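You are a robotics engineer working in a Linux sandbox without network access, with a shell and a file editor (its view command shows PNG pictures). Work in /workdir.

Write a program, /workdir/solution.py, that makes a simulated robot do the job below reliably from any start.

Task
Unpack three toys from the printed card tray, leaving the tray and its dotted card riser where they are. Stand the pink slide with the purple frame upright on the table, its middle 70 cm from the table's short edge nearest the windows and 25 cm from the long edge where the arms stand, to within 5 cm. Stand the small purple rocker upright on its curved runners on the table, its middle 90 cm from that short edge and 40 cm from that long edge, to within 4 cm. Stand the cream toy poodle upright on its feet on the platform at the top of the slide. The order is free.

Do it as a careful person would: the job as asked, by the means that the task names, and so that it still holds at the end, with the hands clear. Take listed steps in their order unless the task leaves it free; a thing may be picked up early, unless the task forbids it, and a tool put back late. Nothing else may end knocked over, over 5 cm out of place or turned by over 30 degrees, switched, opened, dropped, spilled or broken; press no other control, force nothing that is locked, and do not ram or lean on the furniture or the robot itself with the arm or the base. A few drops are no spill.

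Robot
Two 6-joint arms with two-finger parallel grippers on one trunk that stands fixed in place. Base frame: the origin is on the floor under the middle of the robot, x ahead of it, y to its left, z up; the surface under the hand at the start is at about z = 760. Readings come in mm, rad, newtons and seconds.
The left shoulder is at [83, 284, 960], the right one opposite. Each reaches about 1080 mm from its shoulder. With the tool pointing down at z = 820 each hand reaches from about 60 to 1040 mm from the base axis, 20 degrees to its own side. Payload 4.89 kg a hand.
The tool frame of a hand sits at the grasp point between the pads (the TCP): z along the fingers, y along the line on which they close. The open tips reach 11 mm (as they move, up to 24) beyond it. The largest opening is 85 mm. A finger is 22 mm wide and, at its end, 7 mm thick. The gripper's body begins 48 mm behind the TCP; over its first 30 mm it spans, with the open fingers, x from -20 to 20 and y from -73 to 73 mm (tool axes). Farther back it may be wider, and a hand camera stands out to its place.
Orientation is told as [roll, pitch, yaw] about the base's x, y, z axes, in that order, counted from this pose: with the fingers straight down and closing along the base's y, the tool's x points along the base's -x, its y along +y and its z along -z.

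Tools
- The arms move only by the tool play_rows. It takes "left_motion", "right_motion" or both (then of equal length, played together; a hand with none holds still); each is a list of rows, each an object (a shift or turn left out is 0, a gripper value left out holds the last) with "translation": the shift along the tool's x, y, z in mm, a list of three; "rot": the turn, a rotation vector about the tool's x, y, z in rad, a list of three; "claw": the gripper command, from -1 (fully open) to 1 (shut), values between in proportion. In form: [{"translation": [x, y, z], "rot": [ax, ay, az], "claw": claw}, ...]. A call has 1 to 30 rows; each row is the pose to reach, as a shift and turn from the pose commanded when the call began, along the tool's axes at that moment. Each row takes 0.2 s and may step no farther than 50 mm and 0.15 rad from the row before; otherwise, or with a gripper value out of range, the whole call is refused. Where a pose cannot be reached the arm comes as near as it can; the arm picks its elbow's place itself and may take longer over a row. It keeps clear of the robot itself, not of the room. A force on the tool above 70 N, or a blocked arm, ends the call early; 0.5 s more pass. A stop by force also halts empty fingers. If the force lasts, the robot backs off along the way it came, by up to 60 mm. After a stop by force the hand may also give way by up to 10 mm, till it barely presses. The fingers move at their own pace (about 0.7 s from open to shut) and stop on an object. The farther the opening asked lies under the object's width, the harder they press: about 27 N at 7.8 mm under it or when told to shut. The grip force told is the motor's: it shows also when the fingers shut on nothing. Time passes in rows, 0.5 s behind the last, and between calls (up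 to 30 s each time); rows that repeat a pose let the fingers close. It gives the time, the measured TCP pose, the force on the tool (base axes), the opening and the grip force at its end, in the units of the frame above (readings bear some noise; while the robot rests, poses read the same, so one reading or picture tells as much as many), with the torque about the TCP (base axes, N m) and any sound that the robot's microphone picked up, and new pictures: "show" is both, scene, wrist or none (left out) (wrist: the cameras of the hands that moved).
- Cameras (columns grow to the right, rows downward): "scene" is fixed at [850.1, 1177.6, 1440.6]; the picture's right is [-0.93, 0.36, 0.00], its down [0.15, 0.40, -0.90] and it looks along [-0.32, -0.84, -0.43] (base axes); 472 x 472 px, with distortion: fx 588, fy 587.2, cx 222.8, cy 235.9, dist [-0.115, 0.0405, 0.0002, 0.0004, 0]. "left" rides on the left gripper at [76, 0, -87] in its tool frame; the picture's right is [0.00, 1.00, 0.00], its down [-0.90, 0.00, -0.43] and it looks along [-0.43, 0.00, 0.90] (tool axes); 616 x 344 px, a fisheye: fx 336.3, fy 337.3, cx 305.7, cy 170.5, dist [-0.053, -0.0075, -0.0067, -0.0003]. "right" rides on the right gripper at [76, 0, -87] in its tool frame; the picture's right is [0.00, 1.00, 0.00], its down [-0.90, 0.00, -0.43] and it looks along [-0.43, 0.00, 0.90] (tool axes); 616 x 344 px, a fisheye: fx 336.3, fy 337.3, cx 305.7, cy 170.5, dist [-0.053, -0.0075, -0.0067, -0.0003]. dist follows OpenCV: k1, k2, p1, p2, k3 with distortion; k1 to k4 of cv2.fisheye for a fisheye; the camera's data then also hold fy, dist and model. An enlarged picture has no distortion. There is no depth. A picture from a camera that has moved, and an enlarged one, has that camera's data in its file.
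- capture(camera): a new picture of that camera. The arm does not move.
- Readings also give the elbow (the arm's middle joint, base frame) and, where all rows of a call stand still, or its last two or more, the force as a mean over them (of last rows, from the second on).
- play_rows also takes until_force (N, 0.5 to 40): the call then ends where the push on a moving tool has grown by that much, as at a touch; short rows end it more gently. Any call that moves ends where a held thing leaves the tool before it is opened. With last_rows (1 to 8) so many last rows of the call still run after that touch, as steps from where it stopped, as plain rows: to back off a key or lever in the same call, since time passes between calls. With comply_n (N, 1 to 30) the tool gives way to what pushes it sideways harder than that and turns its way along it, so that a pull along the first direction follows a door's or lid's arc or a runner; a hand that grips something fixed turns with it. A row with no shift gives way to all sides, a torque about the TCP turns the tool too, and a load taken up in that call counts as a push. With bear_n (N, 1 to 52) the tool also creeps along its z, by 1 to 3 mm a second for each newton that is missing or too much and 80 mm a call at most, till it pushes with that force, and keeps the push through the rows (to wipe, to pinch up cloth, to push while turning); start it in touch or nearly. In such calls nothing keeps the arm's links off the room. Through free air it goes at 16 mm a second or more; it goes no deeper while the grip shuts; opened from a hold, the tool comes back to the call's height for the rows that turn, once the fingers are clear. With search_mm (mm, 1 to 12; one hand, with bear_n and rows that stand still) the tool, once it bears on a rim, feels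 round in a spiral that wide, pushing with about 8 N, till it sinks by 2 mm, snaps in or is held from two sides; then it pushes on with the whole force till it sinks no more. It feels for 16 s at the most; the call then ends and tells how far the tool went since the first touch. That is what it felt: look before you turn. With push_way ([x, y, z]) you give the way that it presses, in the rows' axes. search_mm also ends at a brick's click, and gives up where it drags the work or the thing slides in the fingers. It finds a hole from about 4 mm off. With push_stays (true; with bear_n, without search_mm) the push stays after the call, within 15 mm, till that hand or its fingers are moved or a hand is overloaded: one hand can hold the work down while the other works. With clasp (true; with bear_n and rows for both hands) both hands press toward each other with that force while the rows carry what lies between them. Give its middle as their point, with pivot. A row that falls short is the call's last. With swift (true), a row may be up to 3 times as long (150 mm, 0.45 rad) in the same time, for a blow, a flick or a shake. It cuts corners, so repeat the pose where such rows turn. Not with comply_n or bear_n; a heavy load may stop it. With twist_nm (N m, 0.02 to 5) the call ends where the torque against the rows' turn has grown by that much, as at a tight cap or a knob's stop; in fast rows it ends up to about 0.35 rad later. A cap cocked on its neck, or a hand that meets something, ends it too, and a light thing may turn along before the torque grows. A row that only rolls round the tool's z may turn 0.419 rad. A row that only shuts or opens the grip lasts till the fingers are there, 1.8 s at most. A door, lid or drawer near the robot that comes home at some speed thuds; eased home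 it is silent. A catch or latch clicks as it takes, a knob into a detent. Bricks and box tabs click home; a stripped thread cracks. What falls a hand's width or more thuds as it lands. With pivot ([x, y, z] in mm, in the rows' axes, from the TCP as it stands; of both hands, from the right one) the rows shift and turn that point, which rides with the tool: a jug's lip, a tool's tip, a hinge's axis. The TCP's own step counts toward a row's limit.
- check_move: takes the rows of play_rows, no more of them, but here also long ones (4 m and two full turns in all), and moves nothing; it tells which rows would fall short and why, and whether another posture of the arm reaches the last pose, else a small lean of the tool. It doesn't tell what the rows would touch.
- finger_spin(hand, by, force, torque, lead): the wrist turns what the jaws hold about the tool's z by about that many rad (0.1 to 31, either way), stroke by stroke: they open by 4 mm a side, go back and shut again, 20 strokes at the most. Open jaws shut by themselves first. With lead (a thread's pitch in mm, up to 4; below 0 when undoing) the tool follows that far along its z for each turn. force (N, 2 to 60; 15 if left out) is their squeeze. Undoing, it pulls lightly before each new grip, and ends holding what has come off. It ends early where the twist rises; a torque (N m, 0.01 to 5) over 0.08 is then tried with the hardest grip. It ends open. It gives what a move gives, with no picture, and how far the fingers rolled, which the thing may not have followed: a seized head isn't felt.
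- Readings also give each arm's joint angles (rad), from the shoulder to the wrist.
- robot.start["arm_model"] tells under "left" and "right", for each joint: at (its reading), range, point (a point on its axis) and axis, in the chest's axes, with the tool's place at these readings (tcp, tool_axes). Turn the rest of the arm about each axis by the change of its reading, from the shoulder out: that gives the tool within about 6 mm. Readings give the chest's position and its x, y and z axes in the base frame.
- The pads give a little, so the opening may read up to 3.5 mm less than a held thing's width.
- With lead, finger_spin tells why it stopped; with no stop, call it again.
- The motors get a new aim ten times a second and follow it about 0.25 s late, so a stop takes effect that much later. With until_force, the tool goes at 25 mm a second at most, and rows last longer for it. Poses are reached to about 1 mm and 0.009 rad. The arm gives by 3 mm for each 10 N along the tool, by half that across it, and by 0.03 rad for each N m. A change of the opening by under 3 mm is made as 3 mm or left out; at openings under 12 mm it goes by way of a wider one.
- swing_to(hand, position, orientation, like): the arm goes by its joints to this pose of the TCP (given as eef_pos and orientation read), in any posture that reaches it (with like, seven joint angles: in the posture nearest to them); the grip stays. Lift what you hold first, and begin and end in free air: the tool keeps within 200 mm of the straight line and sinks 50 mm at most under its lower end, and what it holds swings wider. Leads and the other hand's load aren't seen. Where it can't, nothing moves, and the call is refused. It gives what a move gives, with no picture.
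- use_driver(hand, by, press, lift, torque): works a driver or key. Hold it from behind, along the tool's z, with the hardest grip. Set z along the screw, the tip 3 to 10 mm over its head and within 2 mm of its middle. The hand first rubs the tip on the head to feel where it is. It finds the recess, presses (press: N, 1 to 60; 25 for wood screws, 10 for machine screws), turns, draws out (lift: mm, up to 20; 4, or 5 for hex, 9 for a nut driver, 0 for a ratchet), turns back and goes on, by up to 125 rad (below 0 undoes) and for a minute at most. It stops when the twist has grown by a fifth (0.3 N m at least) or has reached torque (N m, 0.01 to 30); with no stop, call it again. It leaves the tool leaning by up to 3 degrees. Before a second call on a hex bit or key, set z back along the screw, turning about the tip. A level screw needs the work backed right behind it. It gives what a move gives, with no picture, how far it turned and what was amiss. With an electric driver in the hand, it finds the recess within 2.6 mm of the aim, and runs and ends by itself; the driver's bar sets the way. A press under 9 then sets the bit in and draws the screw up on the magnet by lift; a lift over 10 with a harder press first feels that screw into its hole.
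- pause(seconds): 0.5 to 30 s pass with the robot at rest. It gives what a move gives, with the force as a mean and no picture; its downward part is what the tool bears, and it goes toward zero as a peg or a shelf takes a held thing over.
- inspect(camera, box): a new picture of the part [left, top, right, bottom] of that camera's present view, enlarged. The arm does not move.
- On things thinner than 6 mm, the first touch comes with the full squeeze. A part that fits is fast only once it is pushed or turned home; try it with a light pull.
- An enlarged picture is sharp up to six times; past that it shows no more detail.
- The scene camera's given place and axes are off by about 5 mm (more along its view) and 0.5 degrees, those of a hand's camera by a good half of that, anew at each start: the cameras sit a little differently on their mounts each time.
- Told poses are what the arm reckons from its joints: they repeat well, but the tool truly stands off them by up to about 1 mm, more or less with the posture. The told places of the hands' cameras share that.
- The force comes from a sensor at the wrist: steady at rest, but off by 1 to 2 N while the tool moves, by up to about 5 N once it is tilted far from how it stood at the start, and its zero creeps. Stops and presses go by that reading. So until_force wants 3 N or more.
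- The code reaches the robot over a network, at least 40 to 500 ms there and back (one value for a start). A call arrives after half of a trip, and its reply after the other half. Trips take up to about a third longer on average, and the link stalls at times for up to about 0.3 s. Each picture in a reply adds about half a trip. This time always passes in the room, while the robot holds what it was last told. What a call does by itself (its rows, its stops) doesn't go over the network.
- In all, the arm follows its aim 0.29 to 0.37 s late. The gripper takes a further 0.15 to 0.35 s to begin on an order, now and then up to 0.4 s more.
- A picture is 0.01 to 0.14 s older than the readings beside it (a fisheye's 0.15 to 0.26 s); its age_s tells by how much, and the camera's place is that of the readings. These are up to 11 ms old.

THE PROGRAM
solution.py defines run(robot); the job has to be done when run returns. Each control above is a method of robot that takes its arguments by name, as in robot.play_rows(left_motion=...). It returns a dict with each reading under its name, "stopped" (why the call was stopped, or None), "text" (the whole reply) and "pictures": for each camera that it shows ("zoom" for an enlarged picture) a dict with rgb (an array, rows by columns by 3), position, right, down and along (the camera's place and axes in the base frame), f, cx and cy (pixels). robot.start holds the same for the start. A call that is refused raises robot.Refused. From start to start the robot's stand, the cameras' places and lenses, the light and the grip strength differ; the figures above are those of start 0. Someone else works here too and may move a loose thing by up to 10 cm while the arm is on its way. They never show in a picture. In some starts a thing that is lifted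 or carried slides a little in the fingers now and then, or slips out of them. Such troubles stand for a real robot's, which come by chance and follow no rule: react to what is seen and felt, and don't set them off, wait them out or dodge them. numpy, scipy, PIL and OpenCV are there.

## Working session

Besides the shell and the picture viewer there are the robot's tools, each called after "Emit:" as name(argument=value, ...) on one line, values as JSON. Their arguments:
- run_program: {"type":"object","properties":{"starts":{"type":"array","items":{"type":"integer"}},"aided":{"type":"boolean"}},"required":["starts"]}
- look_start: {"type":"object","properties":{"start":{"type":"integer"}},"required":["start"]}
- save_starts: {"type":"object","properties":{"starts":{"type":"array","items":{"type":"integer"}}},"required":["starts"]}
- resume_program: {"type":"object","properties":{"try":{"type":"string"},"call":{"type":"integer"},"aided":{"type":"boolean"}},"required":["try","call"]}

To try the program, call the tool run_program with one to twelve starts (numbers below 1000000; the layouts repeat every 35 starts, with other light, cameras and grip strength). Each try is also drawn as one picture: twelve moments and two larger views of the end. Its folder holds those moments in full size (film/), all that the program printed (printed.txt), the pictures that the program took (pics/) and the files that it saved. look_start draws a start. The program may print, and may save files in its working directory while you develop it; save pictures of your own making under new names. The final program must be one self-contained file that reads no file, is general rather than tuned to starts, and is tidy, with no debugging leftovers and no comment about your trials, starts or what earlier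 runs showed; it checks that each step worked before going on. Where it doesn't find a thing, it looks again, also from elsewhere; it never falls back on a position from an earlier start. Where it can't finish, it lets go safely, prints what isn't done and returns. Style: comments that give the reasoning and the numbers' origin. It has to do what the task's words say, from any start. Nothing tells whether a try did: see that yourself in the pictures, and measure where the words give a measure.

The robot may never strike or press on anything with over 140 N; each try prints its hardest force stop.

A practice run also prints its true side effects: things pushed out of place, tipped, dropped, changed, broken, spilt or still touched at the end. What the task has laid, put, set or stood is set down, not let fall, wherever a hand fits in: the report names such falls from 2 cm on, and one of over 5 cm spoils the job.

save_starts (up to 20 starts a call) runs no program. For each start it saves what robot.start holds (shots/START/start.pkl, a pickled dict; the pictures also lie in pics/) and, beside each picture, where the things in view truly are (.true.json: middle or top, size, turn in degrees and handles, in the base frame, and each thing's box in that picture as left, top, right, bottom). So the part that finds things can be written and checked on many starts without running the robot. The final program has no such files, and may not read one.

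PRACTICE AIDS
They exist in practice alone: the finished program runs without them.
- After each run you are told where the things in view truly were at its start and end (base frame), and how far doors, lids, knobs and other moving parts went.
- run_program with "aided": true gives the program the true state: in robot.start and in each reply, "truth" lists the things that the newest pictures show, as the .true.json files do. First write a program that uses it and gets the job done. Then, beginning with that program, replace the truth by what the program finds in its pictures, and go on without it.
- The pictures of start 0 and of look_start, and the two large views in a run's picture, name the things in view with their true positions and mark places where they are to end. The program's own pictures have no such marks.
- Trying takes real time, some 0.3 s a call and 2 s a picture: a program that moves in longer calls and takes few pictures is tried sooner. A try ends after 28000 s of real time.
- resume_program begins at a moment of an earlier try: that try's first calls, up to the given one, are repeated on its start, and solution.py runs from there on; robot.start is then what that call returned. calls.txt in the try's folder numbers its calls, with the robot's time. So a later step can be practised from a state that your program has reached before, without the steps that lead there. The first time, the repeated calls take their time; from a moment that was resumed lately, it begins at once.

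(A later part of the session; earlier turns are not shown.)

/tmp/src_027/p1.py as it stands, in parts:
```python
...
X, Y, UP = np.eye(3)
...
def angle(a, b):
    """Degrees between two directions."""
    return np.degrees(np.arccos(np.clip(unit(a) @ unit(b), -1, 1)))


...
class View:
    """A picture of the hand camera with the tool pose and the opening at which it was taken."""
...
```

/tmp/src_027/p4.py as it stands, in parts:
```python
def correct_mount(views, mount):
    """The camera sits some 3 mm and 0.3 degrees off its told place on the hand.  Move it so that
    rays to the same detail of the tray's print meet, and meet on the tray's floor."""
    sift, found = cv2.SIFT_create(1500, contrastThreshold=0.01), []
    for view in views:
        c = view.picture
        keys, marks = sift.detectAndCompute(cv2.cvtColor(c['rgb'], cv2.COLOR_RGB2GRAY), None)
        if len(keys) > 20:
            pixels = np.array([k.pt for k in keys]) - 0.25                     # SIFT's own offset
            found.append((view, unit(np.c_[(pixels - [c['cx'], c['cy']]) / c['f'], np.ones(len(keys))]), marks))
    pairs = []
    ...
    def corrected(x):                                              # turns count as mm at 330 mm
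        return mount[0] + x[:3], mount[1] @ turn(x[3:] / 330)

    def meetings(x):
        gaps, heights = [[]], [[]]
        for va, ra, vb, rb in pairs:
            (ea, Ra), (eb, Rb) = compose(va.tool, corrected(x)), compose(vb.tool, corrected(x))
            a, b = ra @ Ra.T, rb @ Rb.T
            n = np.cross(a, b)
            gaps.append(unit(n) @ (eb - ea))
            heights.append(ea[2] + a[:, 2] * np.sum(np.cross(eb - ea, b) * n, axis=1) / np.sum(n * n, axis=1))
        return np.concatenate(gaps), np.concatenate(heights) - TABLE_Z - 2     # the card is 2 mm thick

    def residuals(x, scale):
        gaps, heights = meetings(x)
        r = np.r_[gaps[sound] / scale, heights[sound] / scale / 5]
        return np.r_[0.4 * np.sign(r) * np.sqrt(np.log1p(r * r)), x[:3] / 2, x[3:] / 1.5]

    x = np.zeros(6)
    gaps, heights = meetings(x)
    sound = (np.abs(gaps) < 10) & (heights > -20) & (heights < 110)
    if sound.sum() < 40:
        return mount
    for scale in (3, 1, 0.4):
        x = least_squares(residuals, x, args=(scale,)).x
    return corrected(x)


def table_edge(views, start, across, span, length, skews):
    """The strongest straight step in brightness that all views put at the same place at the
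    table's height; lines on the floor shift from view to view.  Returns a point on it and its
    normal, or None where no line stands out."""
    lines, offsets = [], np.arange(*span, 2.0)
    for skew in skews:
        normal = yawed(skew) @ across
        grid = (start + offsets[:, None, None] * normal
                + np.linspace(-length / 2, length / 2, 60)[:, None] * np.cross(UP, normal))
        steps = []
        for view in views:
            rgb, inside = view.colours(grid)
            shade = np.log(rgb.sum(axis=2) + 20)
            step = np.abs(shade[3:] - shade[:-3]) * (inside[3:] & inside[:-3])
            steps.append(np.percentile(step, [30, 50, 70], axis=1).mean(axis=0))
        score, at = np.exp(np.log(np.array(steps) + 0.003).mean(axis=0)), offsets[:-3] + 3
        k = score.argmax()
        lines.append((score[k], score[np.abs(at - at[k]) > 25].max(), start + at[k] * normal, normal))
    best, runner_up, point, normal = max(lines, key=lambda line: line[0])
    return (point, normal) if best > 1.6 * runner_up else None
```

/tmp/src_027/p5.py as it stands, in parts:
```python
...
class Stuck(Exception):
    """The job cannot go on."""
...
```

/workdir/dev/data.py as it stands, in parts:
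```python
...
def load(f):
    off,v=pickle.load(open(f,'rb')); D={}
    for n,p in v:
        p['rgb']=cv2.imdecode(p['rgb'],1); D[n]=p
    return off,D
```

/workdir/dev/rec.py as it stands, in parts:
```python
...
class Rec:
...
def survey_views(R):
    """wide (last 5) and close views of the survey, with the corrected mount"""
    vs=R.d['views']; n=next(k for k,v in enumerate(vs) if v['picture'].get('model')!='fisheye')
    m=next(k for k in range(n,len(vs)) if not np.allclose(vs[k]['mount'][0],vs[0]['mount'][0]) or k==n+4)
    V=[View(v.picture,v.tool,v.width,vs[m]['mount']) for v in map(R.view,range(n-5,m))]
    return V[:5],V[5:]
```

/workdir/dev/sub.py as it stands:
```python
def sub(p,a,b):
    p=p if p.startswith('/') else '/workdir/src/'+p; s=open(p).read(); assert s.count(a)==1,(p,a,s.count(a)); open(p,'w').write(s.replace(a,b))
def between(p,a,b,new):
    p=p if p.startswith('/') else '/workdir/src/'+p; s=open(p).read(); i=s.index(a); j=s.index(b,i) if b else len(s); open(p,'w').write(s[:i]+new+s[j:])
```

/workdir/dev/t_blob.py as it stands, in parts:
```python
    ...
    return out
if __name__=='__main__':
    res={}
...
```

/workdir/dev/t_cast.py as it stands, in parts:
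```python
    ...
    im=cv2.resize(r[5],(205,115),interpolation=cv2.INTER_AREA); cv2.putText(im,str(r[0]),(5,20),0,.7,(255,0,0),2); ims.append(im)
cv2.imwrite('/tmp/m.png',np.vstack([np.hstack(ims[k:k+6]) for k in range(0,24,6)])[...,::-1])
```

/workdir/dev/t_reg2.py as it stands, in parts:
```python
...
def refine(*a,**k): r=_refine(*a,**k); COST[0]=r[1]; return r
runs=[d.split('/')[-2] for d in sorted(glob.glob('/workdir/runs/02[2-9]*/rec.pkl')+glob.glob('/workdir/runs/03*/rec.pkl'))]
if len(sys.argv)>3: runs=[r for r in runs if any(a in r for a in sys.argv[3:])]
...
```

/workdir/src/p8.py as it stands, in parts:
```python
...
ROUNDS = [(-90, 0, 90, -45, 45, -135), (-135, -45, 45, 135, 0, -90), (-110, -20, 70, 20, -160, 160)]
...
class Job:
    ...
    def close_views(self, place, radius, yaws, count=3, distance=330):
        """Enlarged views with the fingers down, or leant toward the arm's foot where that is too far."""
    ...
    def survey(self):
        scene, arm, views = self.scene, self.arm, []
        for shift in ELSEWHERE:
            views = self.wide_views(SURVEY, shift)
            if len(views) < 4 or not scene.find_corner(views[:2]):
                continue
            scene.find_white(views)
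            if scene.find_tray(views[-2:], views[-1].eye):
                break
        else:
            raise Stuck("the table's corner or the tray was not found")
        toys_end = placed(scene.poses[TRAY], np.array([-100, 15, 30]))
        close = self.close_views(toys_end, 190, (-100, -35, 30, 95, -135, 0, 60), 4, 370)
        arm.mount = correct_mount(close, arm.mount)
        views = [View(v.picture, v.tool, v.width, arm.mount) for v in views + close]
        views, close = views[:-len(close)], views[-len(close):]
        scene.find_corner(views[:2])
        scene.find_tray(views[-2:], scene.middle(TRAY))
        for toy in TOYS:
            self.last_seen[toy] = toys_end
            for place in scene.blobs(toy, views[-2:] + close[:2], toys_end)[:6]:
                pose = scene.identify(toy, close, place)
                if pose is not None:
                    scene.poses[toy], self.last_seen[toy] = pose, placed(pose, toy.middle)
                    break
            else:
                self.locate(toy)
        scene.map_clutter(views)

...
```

```bash
cd /workdir/dev && cat > t_mount.py <<'E'
from rec import *
import sys
src=open('/workdir/src/p4.py').read().split('def table_edge')[0].replace("    if sound.sum() < 40:","    INFO.update(locals())\n    if sound.sum() < 40:").replace("    return corrected(x)\n","    INFO.update(locals())\n    return corrected(x)\n")
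INFO={}; exec(src)
def run_one(run,show=True):
    R=Rec(run); wide,close=survey_views(R); m0=R.d['views'][0]['mount']
    close=[View(v.picture,v.tool,v.width,m0) for v in close]
    m=correct_mount(close,m0); x=INFO['x']; g0,h0=INFO['meetings'](0*x); g,h=INFO['meetings'](x); s=INFO['sound']
    inl=s&(np.abs(g)<0.6)
    print(run,'keys',[len(f[1]) for f in INFO['found']],'pairs',[len(p[1]) for p in INFO['pairs']],'sound',s.sum(),'inl',inl.sum(),'floor',(inl&(np.abs(h)<3)).sum(),'riser',(inl&(np.abs(h-29)<3)).sum(),'x',x.round(1))
    return close,dict(INFO)
if __name__=='__main__':
    runs=[d.split('/')[-2] for d in sorted(glob.glob('/workdir/runs/02[2-9]*/rec.pkl')+glob.glob('/workdir/runs/0[3-9]*/rec.pkl'))]
    for run in runs:
        if len(sys.argv)<2 or any(a in run for a in sys.argv[1:]): close,I=run_one(run)
    cv2.imwrite('/tmp/m.png',np.hstack([cv2.resize(v.picture['rgb'],(380,380)) for v in close])[...,::-1])
E
python3 t_mount.py | sed 's/_start/ /' | cut -c1-190; python3 t_mount.py 590
```

```text
022 100 keys [1314, 1441, 1410, 1462] pairs [68, 63, 78, 98, 71, 124] sound 170 inl 92 floor 40 riser 16 x [ 0.8 -0.6  0.6 -0.6  0.2  0.3]
022 101 keys [1051, 1069, 955, 1091] pairs [70, 74, 76, 94, 74, 77] sound 164 inl 103 floor 43 riser 29 x [-0.5  1.9  0.2  0.3  0.6 -0.3]
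022 102 keys [1500, 1500, 1500, 1500] pairs [122, 68, 101, 134, 91, 108] sound 266 inl 185 floor 97 riser 36 x [ 1.3  0.9  0.9  0.7 -0.3 -0.7]
023 300 keys [661, 708, 768, 845] pairs [41, 32, 32, 43, 47, 64] sound 121 inl 65 floor 27 riser 17 x [-0.7  0.7 -0.1 -0.5 -0.9 -0.7]
023 301 keys [1500, 1500, 1500, 1500] pairs [84, 90, 69, 115, 79, 93] sound 190 inl 111 floor 51 riser 24 x [-0.3  0.5  0.3 -1.4  0.2 -0.1]
023 302 keys [1415, 1412, 1420, 1500] pairs [107, 89, 95, 111, 102, 136] sound 233 inl 156 floor 74 riser 27 x [0.6 2.1 0.9 0.1 2.  0.4]
023 303 keys [1469, 1500, 1498, 1502] pairs [71, 69, 89, 82, 46, 104] sound 169 inl 95 floor 32 riser 23 x [ 1.6  1.2  1.2  1.4 -1.6 -1.1]
023 304 keys [1109, 1105, 1115, 1224] pairs [68, 56, 73, 73, 48, 79] sound 153 inl 77 floor 37 riser 10 x [ 0.7  0.4  0.7 -0.1 -0.8 -0.5]
023 305 keys [1500, 1500, 1500, 1500] pairs [66, 83, 85, 104, 67, 97] sound 175 inl 93 floor 34 riser 25 x [ 1.6  2.   1.2  1.1  0.2 -0.4]
024 306 keys [1271, 1255, 1314, 1407] pairs [60, 57, 81, 62, 49, 66] sound 115 inl 73 floor 23 riser 22 x [-0.4 -1.3  0.1 -0.9 -0.8  0. ]
024 307 keys [889, 953, 862, 1010] pairs [46, 59, 58, 66, 35, 58] sound 134 inl 80 floor 36 riser 14 x [ 0.4  0.5  0.4 -0.2  0.6  0.2]
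024 308 keys [743, 785, 797, 868] pairs [50, 46, 53, 63, 37, 52] sound 115 inl 73 floor 22 riser 15 x [ 2.  -0.7  1.1  0.2 -0.9 -0.2]
024 309 keys [1453, 1434, 1494, 1500] pairs [107, 101, 101, 108, 98, 117] sound 221 inl 122 floor 68 riser 17 x [ 2.5  0.2  1.6  1.  -0.4 -0.3]
024 310 keys [695, 761, 790, 823] pairs [61, 49, 35, 63, 33, 41] sound 114 inl 78 floor 34 riser 13 x [-1.3 -1.1 -0.4 -1.7 -1.3 -0.3]
024 311 keys [1291, 1287, 1286, 1449] pairs [100, 90, 91, 113, 73, 123] sound 238 inl 172 floor 89 riser 30 x [ 1.3 -1.4  0.9  1.4 -0.1  0.5]
024 312 keys [1500, 1500, 1500, 1502] pairs [121, 71, 99, 115, 65, 91] sound 255 inl 172 floor 68 riser 28 x [-0.5  1.4  0.3 -0.1 -0.5 -0.6]
024 313 keys [1012, 1050, 943, 1047] pairs [95, 74, 77, 98, 65, 87] sound 200 inl 112 floor 51 riser 14 x [ 2.8 -1.1  1.7  0.9 -1.5 -0.4]
025 309 keys [1473, 1500, 1470, 1500] pairs [125, 101, 100, 114, 80, 96] sound 243 inl 141 floor 74 riser 24 x [ 2.7  0.5  1.7  0.8 -0.8 -0.6]
025 311 keys [1261, 1314, 1299, 1377] pairs [117, 101, 86, 119, 95, 101] sound 227 inl 151 floor 75 riser 19 x [ 1.7 -1.2  1.2  1.1 -0.2  0.4]
025 314 keys [1495, 1483, 1477, 1500] pairs [131, 103, 101, 133, 89, 107] sound 304 inl 185 floor 90 riser 31 x [-0.5 -0.9  0.4 -2.   0.3  0.3]
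025 315 keys [1123, 1195, 1212, 1125] pairs [31, 45, 46, 64, 114, 54] sound 144 inl 90 floor 31 riser 14 x [ 1.5 -0.   1.   0.9 -1.4 -0.7]
025 316 keys [1219, 1282, 1303, 1392] pairs [102, 63, 78, 82, 68, 91] sound 161 inl 102 floor 32 riser 31 x [ 0.1 -0.3  0.4 -0.9 -0.3 -0.1]
025 317 keys [1500, 1500, 1500, 1500] pairs [80, 99, 86, 115, 73, 91] sound 190 inl 95 floor 41 riser 18 x [-0.8 -1.6  0.1 -0.3 -0.3  0.5]
025 318 keys [664, 714, 755, 774] pairs [47, 41, 37, 61, 28, 40] sound 113 inl 75 floor 30 riser 22 x [-0.4 -0.6  0.  -0.3 -0.4 -0. ]
025 319 keys [1398, 1432, 1500, 1500] pairs [106, 89, 91, 107, 69, 119] sound 221 inl 133 floor 58 riser 30 x [ 1.3 -0.3  0.9  0.1 -1.1 -0.4]
026 320 keys [907, 948, 1028, 1042] pairs [44, 43, 53, 52, 27, 60] sound 112 inl 65 floor 22 riser 20 x [ 0.6  1.3  0.5 -0.2  2.7  0.9]
026 321 keys [665, 726, 745, 838] pairs [46, 34, 35, 49, 31, 69] sound 130 inl 85 floor 37 riser 12 x [ 1.4 -1.3  0.9  0.4  1.3  1. ]
026 322 keys [1397, 1489, 1411, 1493] pairs [77, 62, 66, 80, 61, 67] sound 154 inl 87 floor 37 riser 17 x [-0.2  0.4  0.3 -0.2 -1.4 -0.8]
026 323 keys [1346, 1368, 1420, 1500] pairs [127, 73, 90, 125, 84, 91] sound 273 inl 177 floor 85 riser 29 x [ 0.5 -2.6  0.6 -0.5 -0.4  0.5]
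026 324 keys [1352, 1428, 1500, 1500] pairs [123, 98, 100, 132, 91, 126] sound 239 inl 148 floor 75 riser 31 x [-0.2  1.8  0.3 -0.3  1.  -0.1]
026 325 keys [925, 1020, 1100, 936] pairs [52, 56, 50, 68, 110, 58] sound 147 inl 79 floor 18 riser 21 x [-1.3  0.5 -0.2 -0.5  0.6  0.2]
026 326 keys [1500, 1500, 1500, 1500] pairs [79, 78, 104, 93, 65, 106] sound 208 inl 126 floor 41 riser 24 x [ 0.1  2.8  0.5 -0.   0.4 -0.7]
026 327 keys [801, 876, 950, 972] pairs [48, 62, 64, 85, 52, 75] sound 163 inl 97 floor 49 riser 17 x [-0.6  0.7 -0.  -0.2 -0.1 -0.3]
026 328 keys [1500, 1500, 1500, 1500] pairs [130, 111, 107, 145, 118, 116] sound 274 inl 173 floor 90 riser 35 x [2.7 0.6 1.8 1.6 1.3 0.3]
026 329 keys [1410, 1465, 1495, 1500] pairs [106, 96, 125, 123, 125, 147] sound 231 inl 109 floor 50 riser 29 x [ 3.1 -1.1  1.9  1.2  1.3  0.9]
028 411 keys [1209, 1196, 1130, 1301] pairs [91, 65, 88, 92, 61, 93] sound 186 inl 107 floor 49 riser 21 x [ 2.4 -1.1  1.3  0.7 -0.5  0.2]
034 217 keys [1301, 1389, 1452, 1493] pairs [96, 77, 92, 137, 93, 109] sound 263 inl 166 floor 87 riser 30 x [-0.6  1.1  0.1 -0.7  0.6 -0.1]
034 221 keys [949, 1029, 1065, 1199] pairs [50, 57, 55, 74, 65, 65] sound 119 inl 78 floor 25 riser 23 x [ 0.6 -1.5  0.5 -0.3  0.   0.4]
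034 30 keys [1184, 1273, 1294, 1412] pairs [79, 57, 69, 103, 84, 122] sound 218 inl 138 floor 59 riser 29 x [-1.9  0.8 -0.4 -1.   0.9  0.1]
034 411 keys [1243, 1173, 1143, 1282] pairs [93, 86, 76, 98, 62, 77] sound 184 inl 112 floor 69 riser 15 x [ 2.4 -2.1  1.3  1.   0.2  0.7]
034 547 keys [1265, 1287, 1451, 1500] pairs [105, 88, 104, 121, 86, 136] sound 246 inl 158 floor 86 riser 24 x [ 0.4 -1.6  0.8  0.2 -0.2  0.4]
034 566 keys [1286, 1359, 1308, 1407] pairs [119, 91, 91, 128, 77, 116] sound 291 inl 194 floor 102 riser 51 x [1.2 1.2 1.2 0.6 1.8 0.4]
034 586 keys [800, 826, 772, 874] pairs [58, 79, 53, 68, 49, 59] sound 143 inl 70 floor 30 riser 14 x [ 1.   0.5  0.7  1.5  0.3 -0. ]
034 590 keys [752, 797, 800, 904] pairs [45, 37, 50, 53, 51, 72] sound 86 inl 45 floor 10 riser 3 x [ 2.8 -0.6  1.5  1.4  0.7  0.5]
034_start590 keys [752, 797, 800, 904] pairs [45, 37, 50, 53, 51, 72] sound 86 inl 45 floor 10 riser 3 x [ 2.8 -0.6  1.5  1.4  0.7  0.5]
```

View /tmp/m.png

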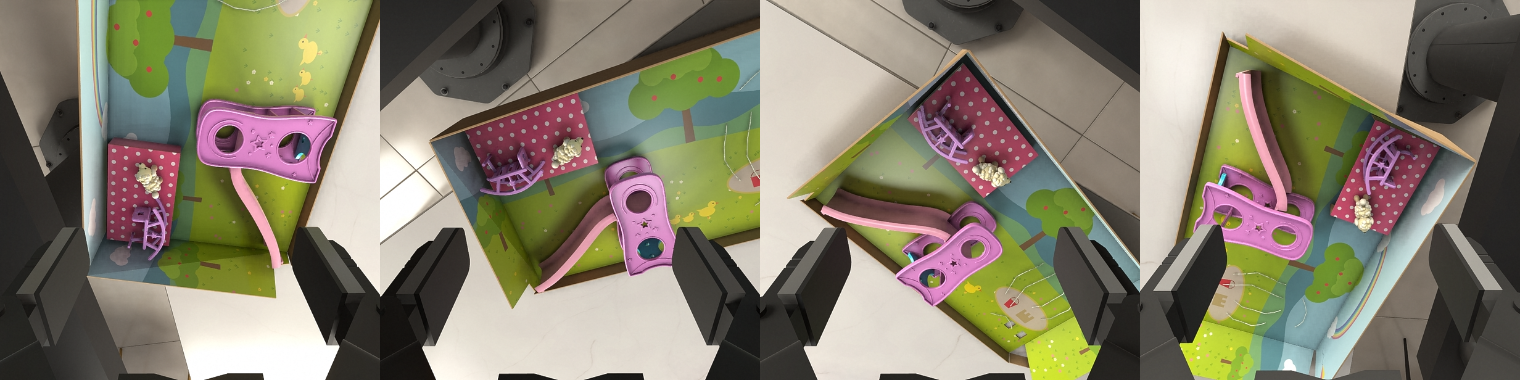

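```bash
cd /workdir/dev && cat > /tmp/h.py <<'E'
import sys; sys.path.insert(0,'/workdir/dev')
from t_mount import *
for run in ('034_start590','026_start329','026_start325','024_start308','034_start30'):
    close,I=run_one(run)
    for nm,x in (('x=0',0*I['x']),('fit',I['x'])):
        g,h=I['meetings'](x); m=(np.abs(g)<4)&(np.abs(h)<120)
        print('  ',nm,'gap sd %.1f'%g[m].std(),' '.join('%d:%d'%(b,n) for n,b in zip(*np.histogram(h[m],np.arange(-70,100,5))) if n))
    print('  ',[ (v.tool[0].round().tolist(), round(angle(v.tool[1][:,2],-UP))) for v in close], {k:close[0].picture[k] for k in ('f','cx','cy')})
import pickle
s=pickle.load(open('/workdir/shots/590/start.pkl','rb')); print({k:v for k,v in s['pictures']['right'].items() if k!='rgb'})
R=Rec('034_start590'); print(R.d['views'][0]['mount']); R=Rec('034_start30'); print(R.d['views'][0]['mount'])
E
python3 /tmp/h.py
```

```text
034_start590 keys [752, 797, 800, 904] pairs [45, 37, 50, 53, 51, 72] sound 86 inl 45 floor 10 riser 3 x [ 2.8 -0.6  1.5  1.4  0.7  0.5]
   x=0 gap sd 1.2 -30:2 -25:35 -20:7 -15:7 -10:3 -5:1 0:2 5:1 10:12 15:3 25:6 30:1 35:2 40:7 45:15 50:1 55:3 90:1
   fit gap sd 1.1 -45:1 -40:23 -35:19 -30:4 -25:7 -20:1 -15:1 -10:1 -5:2 0:11 5:3 10:1 15:3 20:1 25:2 30:7 35:15 40:2 45:2 85:1
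   [([386.0, 240.0, 1038.0], 0), ([306.0, 207.0, 1038.0], 0), ([302.0, 120.0, 1037.0], 0), ([380.0, 79.0, 1038.0], 1)] {'f': 478.2, 'cx': 309.4, 'cy': 309.0}
026_start329 keys [1410, 1465, 1495, 1500] pairs [106, 96, 125, 123, 125, 147] sound 231 inl 109 floor 50 riser 29 x [ 3.1 -1.1  1.9  1.2  1.3  0.9]
   x=0 gap sd 1.2 -20:1 -10:1 5:6 10:74 15:8 20:4 25:4 35:2 40:34 45:1 50:1 55:13 60:2 65:6 70:15 75:17 80:1 85:1 90:1
   fit gap sd 1.2 -30:1 -20:1 -10:1 -5:46 0:40 5:3 10:5 15:2 25:18 30:18 35:1 40:4 45:9 50:1 55:8 60:17 65:14 70:1 75:1 80:1 85:1
   [([401.0, 242.0, 1037.0], 0), ([315.0, 209.0, 1037.0], 0), ([311.0, 118.0, 1037.0], 0), ([391.0, 76.0, 1037.0], 0)] {'f': 478.2, 'cx': 311.8, 'cy': 309.0}
026_start325 keys [925, 1020, 1100, 936] pairs [52, 56, 50, 68, 110, 58] sound 147 inl 79 floor 18 riser 21 x [-1.3  0.5 -0.2 -0.5  0.6  0.2]
   x=0 gap sd 1.2 -70:1 -40:2 -20:1 -15:2 -10:18 -5:15 0:2 5:6 10:3 15:1 20:11 25:13 30:1 35:3 40:3 45:2 50:10 55:23 60:6 80:1
   fit gap sd 1.2 -65:1 -35:2 -25:1 -20:1 -10:2 -5:19 0:14 5:1 10:5 15:4 25:20 30:4 35:1 40:3 45:5 50:1 55:11 60:23 65:6 85:1
   [([344.0, 242.0, 1038.0], 0), ([260.0, 120.0, 1037.0], 0), ([338.0, 80.0, 1037.0], 0), ([250.0, 161.0, 1036.0], 0)] {'f': 478.2, 'cx': 304.7, 'cy': 309.0}
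024_start308 keys [743, 785, 797, 868] pairs [50, 46, 53, 63, 37, 52] sound 115 inl 73 floor 22 riser 15 x [ 2.  -0.7  1.1  0.2 -0.9 -0.2]
   x=0 gap sd 1.2 5:31 10:2 15:3 20:4 25:3 30:2 35:16 40:1 45:3 50:4 55:1 60:10 65:12 70:8
   fit gap sd 1.4 -5:20 0:17 5:2 10:3 15:8 20:1 25:4 30:14 35:1 40:3 45:5 55:10 60:14 65:6 90:2
   [([397.0, 192.0, 1038.0], 0), ([316.0, 159.0, 1037.0], 0), ([313.0, 69.0, 1037.0], 0), ([392.0, 27.0, 1037.0], 0)] {'f': 478.2, 'cx': 304.7, 'cy': 309.0}
034_start30 keys [1184, 1273, 1294, 1412] pairs [79, 57, 69, 103, 84, 122] sound 218 inl 138 floor 59 riser 29 x [-1.9  0.8 -0.4 -1.   0.9  0.1]
   x=0 gap sd 1.0 -20:3 -15:16 -10:58 -5:5 0:3 5:8 10:1 15:5 20:29 25:1 30:3 35:3 40:2 45:5 50:7 55:24 60:2 85:2
   fit gap sd 1.2 -15:1 -10:4 -5:50 0:31 5:4 10:9 15:3 20:2 25:29 30:8 35:1 40:9 45:2 50:2 55:9 60:24 65:5 90:1
   [([390.0, 239.0, 1038.0], 0), ([310.0, 205.0, 1037.0], 0), ([306.0, 117.0, 1037.0], 0), ([384.0, 77.0, 1037.0], 0)] {'f': 478.2, 'cx': 307.1, 'cy': 306.7}
{'position': array([ 512.3, -173.1, 1210.3]), 'right': array([ 0.,  1., -0.]), 'down': array([ 0.9 , -0.  ,  0.43]), 'along': array([ 0.43, -0.  , -0.9 ]), 'f': 336.3, 'cx': 305.7, 'cy': 170.5, 'fy': 337.3, 'dist': array([-0.05, -0.01, -0.01, -0.  ]), 'model': 'fisheye', 'age_s': 0.198}
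(array([ 77.6,   0.7, -86.8]), array([[-0.  , -0.9 , -0.43],
       [ 1.  , -0.  , -0.  ],
       [ 0.  , -0.43,  0.9 ]]))
(array([ 77.6,  -0.2, -87. ]), array([[ 0.  , -0.9 , -0.43],
       [ 1.  ,  0.  ,  0.  ],
       [ 0.  , -0.43,  0.9 ]]))
```

```bash
cd /workdir/dev; python3 - <<'E'
from sub import *
sub('p4.py','''    """The camera sits some 3 mm and 0.3 degrees off its told place on the hand.  Move it so that
    rays to the same detail of the tray's print meet, and meet on the tray's floor."""''','''    """The camera sits some 3 mm and 0.3 degrees off its told place on the hand.  Move it so that
    rays to the same detail meet, and those to the tray's print meet on its floor; None if too few do."""''')
sub('p4.py',"heights[sound] / scale / 5]","heights[on_floor] / scale / 5]")
between('p4.py','    x = np.zeros(6)\n','    for scale in','''    x = np.zeros(6)
    gaps, heights = meetings(x)
    # Rays slant by 25 degrees, so heights are off by twice as much as the camera is: at worst by more
    # than the riser is high.  The floor is the crowded level with next to nothing under it.
    sound = (np.abs(gaps) < 10) & (heights > -50) & (heights < 120)
    floor = max(range(-45, 46), key=lambda h: np.sum(abs(heights[sound] - h) < 4) - np.sum(heights[sound] < h - 6) / 2)
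    on_floor = sound & (np.abs(heights - floor) < 6)
    if on_floor.sum() < 15:
        return None
''')
between('p8.py',"        close = self.close_views(toys_end, 190","        views = [View(v.picture",'''        close = []
        for yaws in ((-100, -35, 30, 95, -135, 0, 60), *ROUNDS[1:]):
            close += self.close_views(toys_end, 190, yaws, 4, 370)
            mount = correct_mount(close, arm.mount)
            if mount is not None:
                arm.mount = mount
                break
        else:
            raise Stuck("the camera's place on the hand could not be measured")
''')
E
sed -i 's/    if sound.sum() < 40:/    if on_floor.sum() < 15:/g' t_mount.py; sed -i "s/'keys',.*'sound',s.sum(),/'level',INFO['floor'],'on',INFO['on_floor'].sum(),'sound',s.sum(),/" t_mount.py; python3 t_mount.py | sed 's/_start/ /' | cut -c1-190
```

```text
022 100 level 0 on 65 sound 172 inl 92 floor 39 riser 16 x [ 0.6 -0.6  0.3 -0.5  0.2  0.3]
022 101 level 0 on 68 sound 170 inl 103 floor 43 riser 29 x [-0.6  1.8 -0.   0.3  0.7 -0.3]
022 102 level 7 on 134 sound 271 inl 185 floor 97 riser 36 x [ 1.2  0.9  0.6  0.8 -0.3 -0.7]
023 300 level -4 on 44 sound 121 inl 65 floor 27 riser 17 x [-0.8  0.7 -0.3 -0.5 -0.9 -0.7]
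023 301 level -6 on 73 sound 196 inl 111 floor 52 riser 24 x [-0.4  0.5  0.  -1.3  0.2 -0.1]
023 302 level 1 on 105 sound 235 inl 156 floor 73 riser 27 x [0.6 2.1 0.6 0.  2.  0.4]
023 303 level 9 on 69 sound 173 inl 97 floor 34 riser 23 x [ 1.5  1.2  0.9  1.4 -1.7 -1.1]
023 304 level 2 on 64 sound 155 inl 77 floor 37 riser 10 x [ 0.6  0.4  0.5 -0.  -0.8 -0.5]
023 305 level 7 on 60 sound 178 inl 94 floor 34 riser 25 x [ 1.4  2.   0.9  1.2  0.2 -0.4]
024 306 level -4 on 34 sound 118 inl 73 floor 23 riser 22 x [-0.6 -1.3 -0.1 -0.8 -0.8  0. ]
024 307 level -1 on 55 sound 134 inl 81 floor 35 riser 14 x [ 0.3  0.5  0.2 -0.1  0.6  0.1]
024 308 level 6 on 37 sound 116 inl 73 floor 21 riser 15 x [ 1.8 -0.6  0.9  0.3 -1.  -0.2]
024 309 level 9 on 104 sound 228 inl 121 floor 67 riser 17 x [ 2.5  0.2  1.3  1.1 -0.4 -0.3]
024 310 level -9 on 43 sound 118 inl 78 floor 34 riser 13 x [-1.4 -1.1 -0.6 -1.6 -1.4 -0.3]
024 311 level 8 on 116 sound 239 inl 172 floor 89 riser 30 x [ 1.3 -1.4  0.7  1.5 -0.1  0.5]
024 312 level -1 on 97 sound 261 inl 173 floor 68 riser 28 x [-0.6  1.4  0.  -0.1 -0.5 -0.6]
024 313 level 12 on 92 sound 203 inl 113 floor 51 riser 14 x [ 2.8 -1.1  1.5  0.9 -1.5 -0.4]
025 309 level 10 on 123 sound 248 inl 139 floor 74 riser 23 x [ 2.6  0.6  1.4  0.8 -0.8 -0.6]
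025 311 level 8 on 110 sound 232 inl 153 floor 76 riser 19 x [ 1.6 -1.2  1.   1.2 -0.2  0.3]
025 314 level -8 on 139 sound 305 inl 184 floor 89 riser 32 x [-0.7 -0.8  0.  -1.9  0.2  0.3]
025 315 level 8 on 45 sound 147 inl 90 floor 31 riser 14 x [ 1.4 -0.   0.8  0.9 -1.4 -0.7]
025 316 level -3 on 52 sound 162 inl 100 floor 29 riser 31 x [-0.  -0.3  0.2 -0.8 -0.3 -0.1]
025 317 level -3 on 68 sound 195 inl 95 floor 41 riser 18 x [-0.9 -1.6 -0.1 -0.2 -0.3  0.4]
025 318 level -2 on 47 sound 114 inl 75 floor 30 riser 22 x [-0.5 -0.5 -0.1 -0.2 -0.4 -0.1]
025 319 level 5 on 90 sound 231 inl 134 floor 59 riser 29 x [ 1.1 -0.2  0.6  0.3 -1.1 -0.4]
026 320 level 0 on 43 sound 113 inl 65 floor 22 riser 20 x [ 0.4  1.3  0.3 -0.2  2.7  0.9]
026 321 level 5 on 49 sound 133 inl 84 floor 37 riser 12 x [ 1.3 -1.3  0.7  0.5  1.3  1. ]
026 322 level -1 on 58 sound 159 inl 90 floor 36 riser 17 x [-0.2  0.5  0.2 -0.2 -1.4 -0.8]
026 323 level 1 on 127 sound 274 inl 179 floor 85 riser 27 x [ 0.4 -2.6  0.3 -0.4 -0.5  0.5]
026 324 level -2 on 113 sound 244 inl 149 floor 76 riser 31 x [-0.3  1.8  0.  -0.3  1.  -0.1]
026 325 level -5 on 42 sound 152 inl 83 floor 19 riser 21 x [-1.5  0.5 -0.5 -0.4  0.6  0.2]
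026 326 level -1 on 67 sound 213 inl 126 floor 40 riser 24 x [ 0.   2.8  0.2  0.   0.4 -0.7]
026 327 level -4 on 66 sound 164 inl 97 floor 48 riser 17 x [-0.7  0.8 -0.3 -0.1 -0.1 -0.3]
026 328 level 11 on 133 sound 282 inl 172 floor 90 riser 34 x [2.6 0.6 1.6 1.7 1.3 0.3]
026 329 level 11 on 92 sound 232 inl 109 floor 49 riser 29 x [ 3.  -1.   1.6  1.4  1.2  0.8]
028 411 level 9 on 83 sound 190 inl 108 floor 49 riser 21 x [ 2.3 -1.1  1.1  0.7 -0.5  0.2]
034 217 level -5 on 110 sound 267 inl 166 floor 87 riser 30 x [-0.7  1.1 -0.2 -0.6  0.6 -0.1]
034 221 level 1 on 41 sound 122 inl 77 floor 24 riser 23 x [ 0.4 -1.5  0.3 -0.2 -0.   0.4]
034 30 level -10 on 88 sound 221 inl 138 floor 58 riser 29 x [-2.1  0.8 -0.7 -0.9  0.9  0.1]
034 411 level 9 on 89 sound 184 inl 112 floor 68 riser 15 x [ 2.3 -2.1  1.1  1.   0.2  0.7]
034 547 level 3 on 118 sound 251 inl 158 floor 84 riser 24 x [ 0.3 -1.6  0.5  0.3 -0.3  0.3]
034 566 level 4 on 145 sound 295 inl 194 floor 102 riser 51 x [1.2 1.2 0.9 0.7 1.8 0.4]
034 586 level 9 on 54 sound 145 inl 70 floor 30 riser 14 x [ 1.   0.5  0.5  1.5  0.3 -0. ]
034 590 level -22 on 45 sound 125 inl 75 floor 29 riser 11 x [-3.7 -0.5 -1.5 -3.1  0.6  0.4]
```

```bash
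cd /workdir && cat build.sh && ./build.sh dev && wc -l solution.py
```

```text
#!/bin/bash
# build.sh [dev [extra files]]
cd /workdir; cat $(ls src/p*.py | LC_ALL=C sort) > solution.py
if [ "$1" = dev ]; then shift; cat dev/hooks.py "$@" >> solution.py; fi
python3 -c "import solution" && wc -l solution.py
1696 solution.py
1696 solution.py
```

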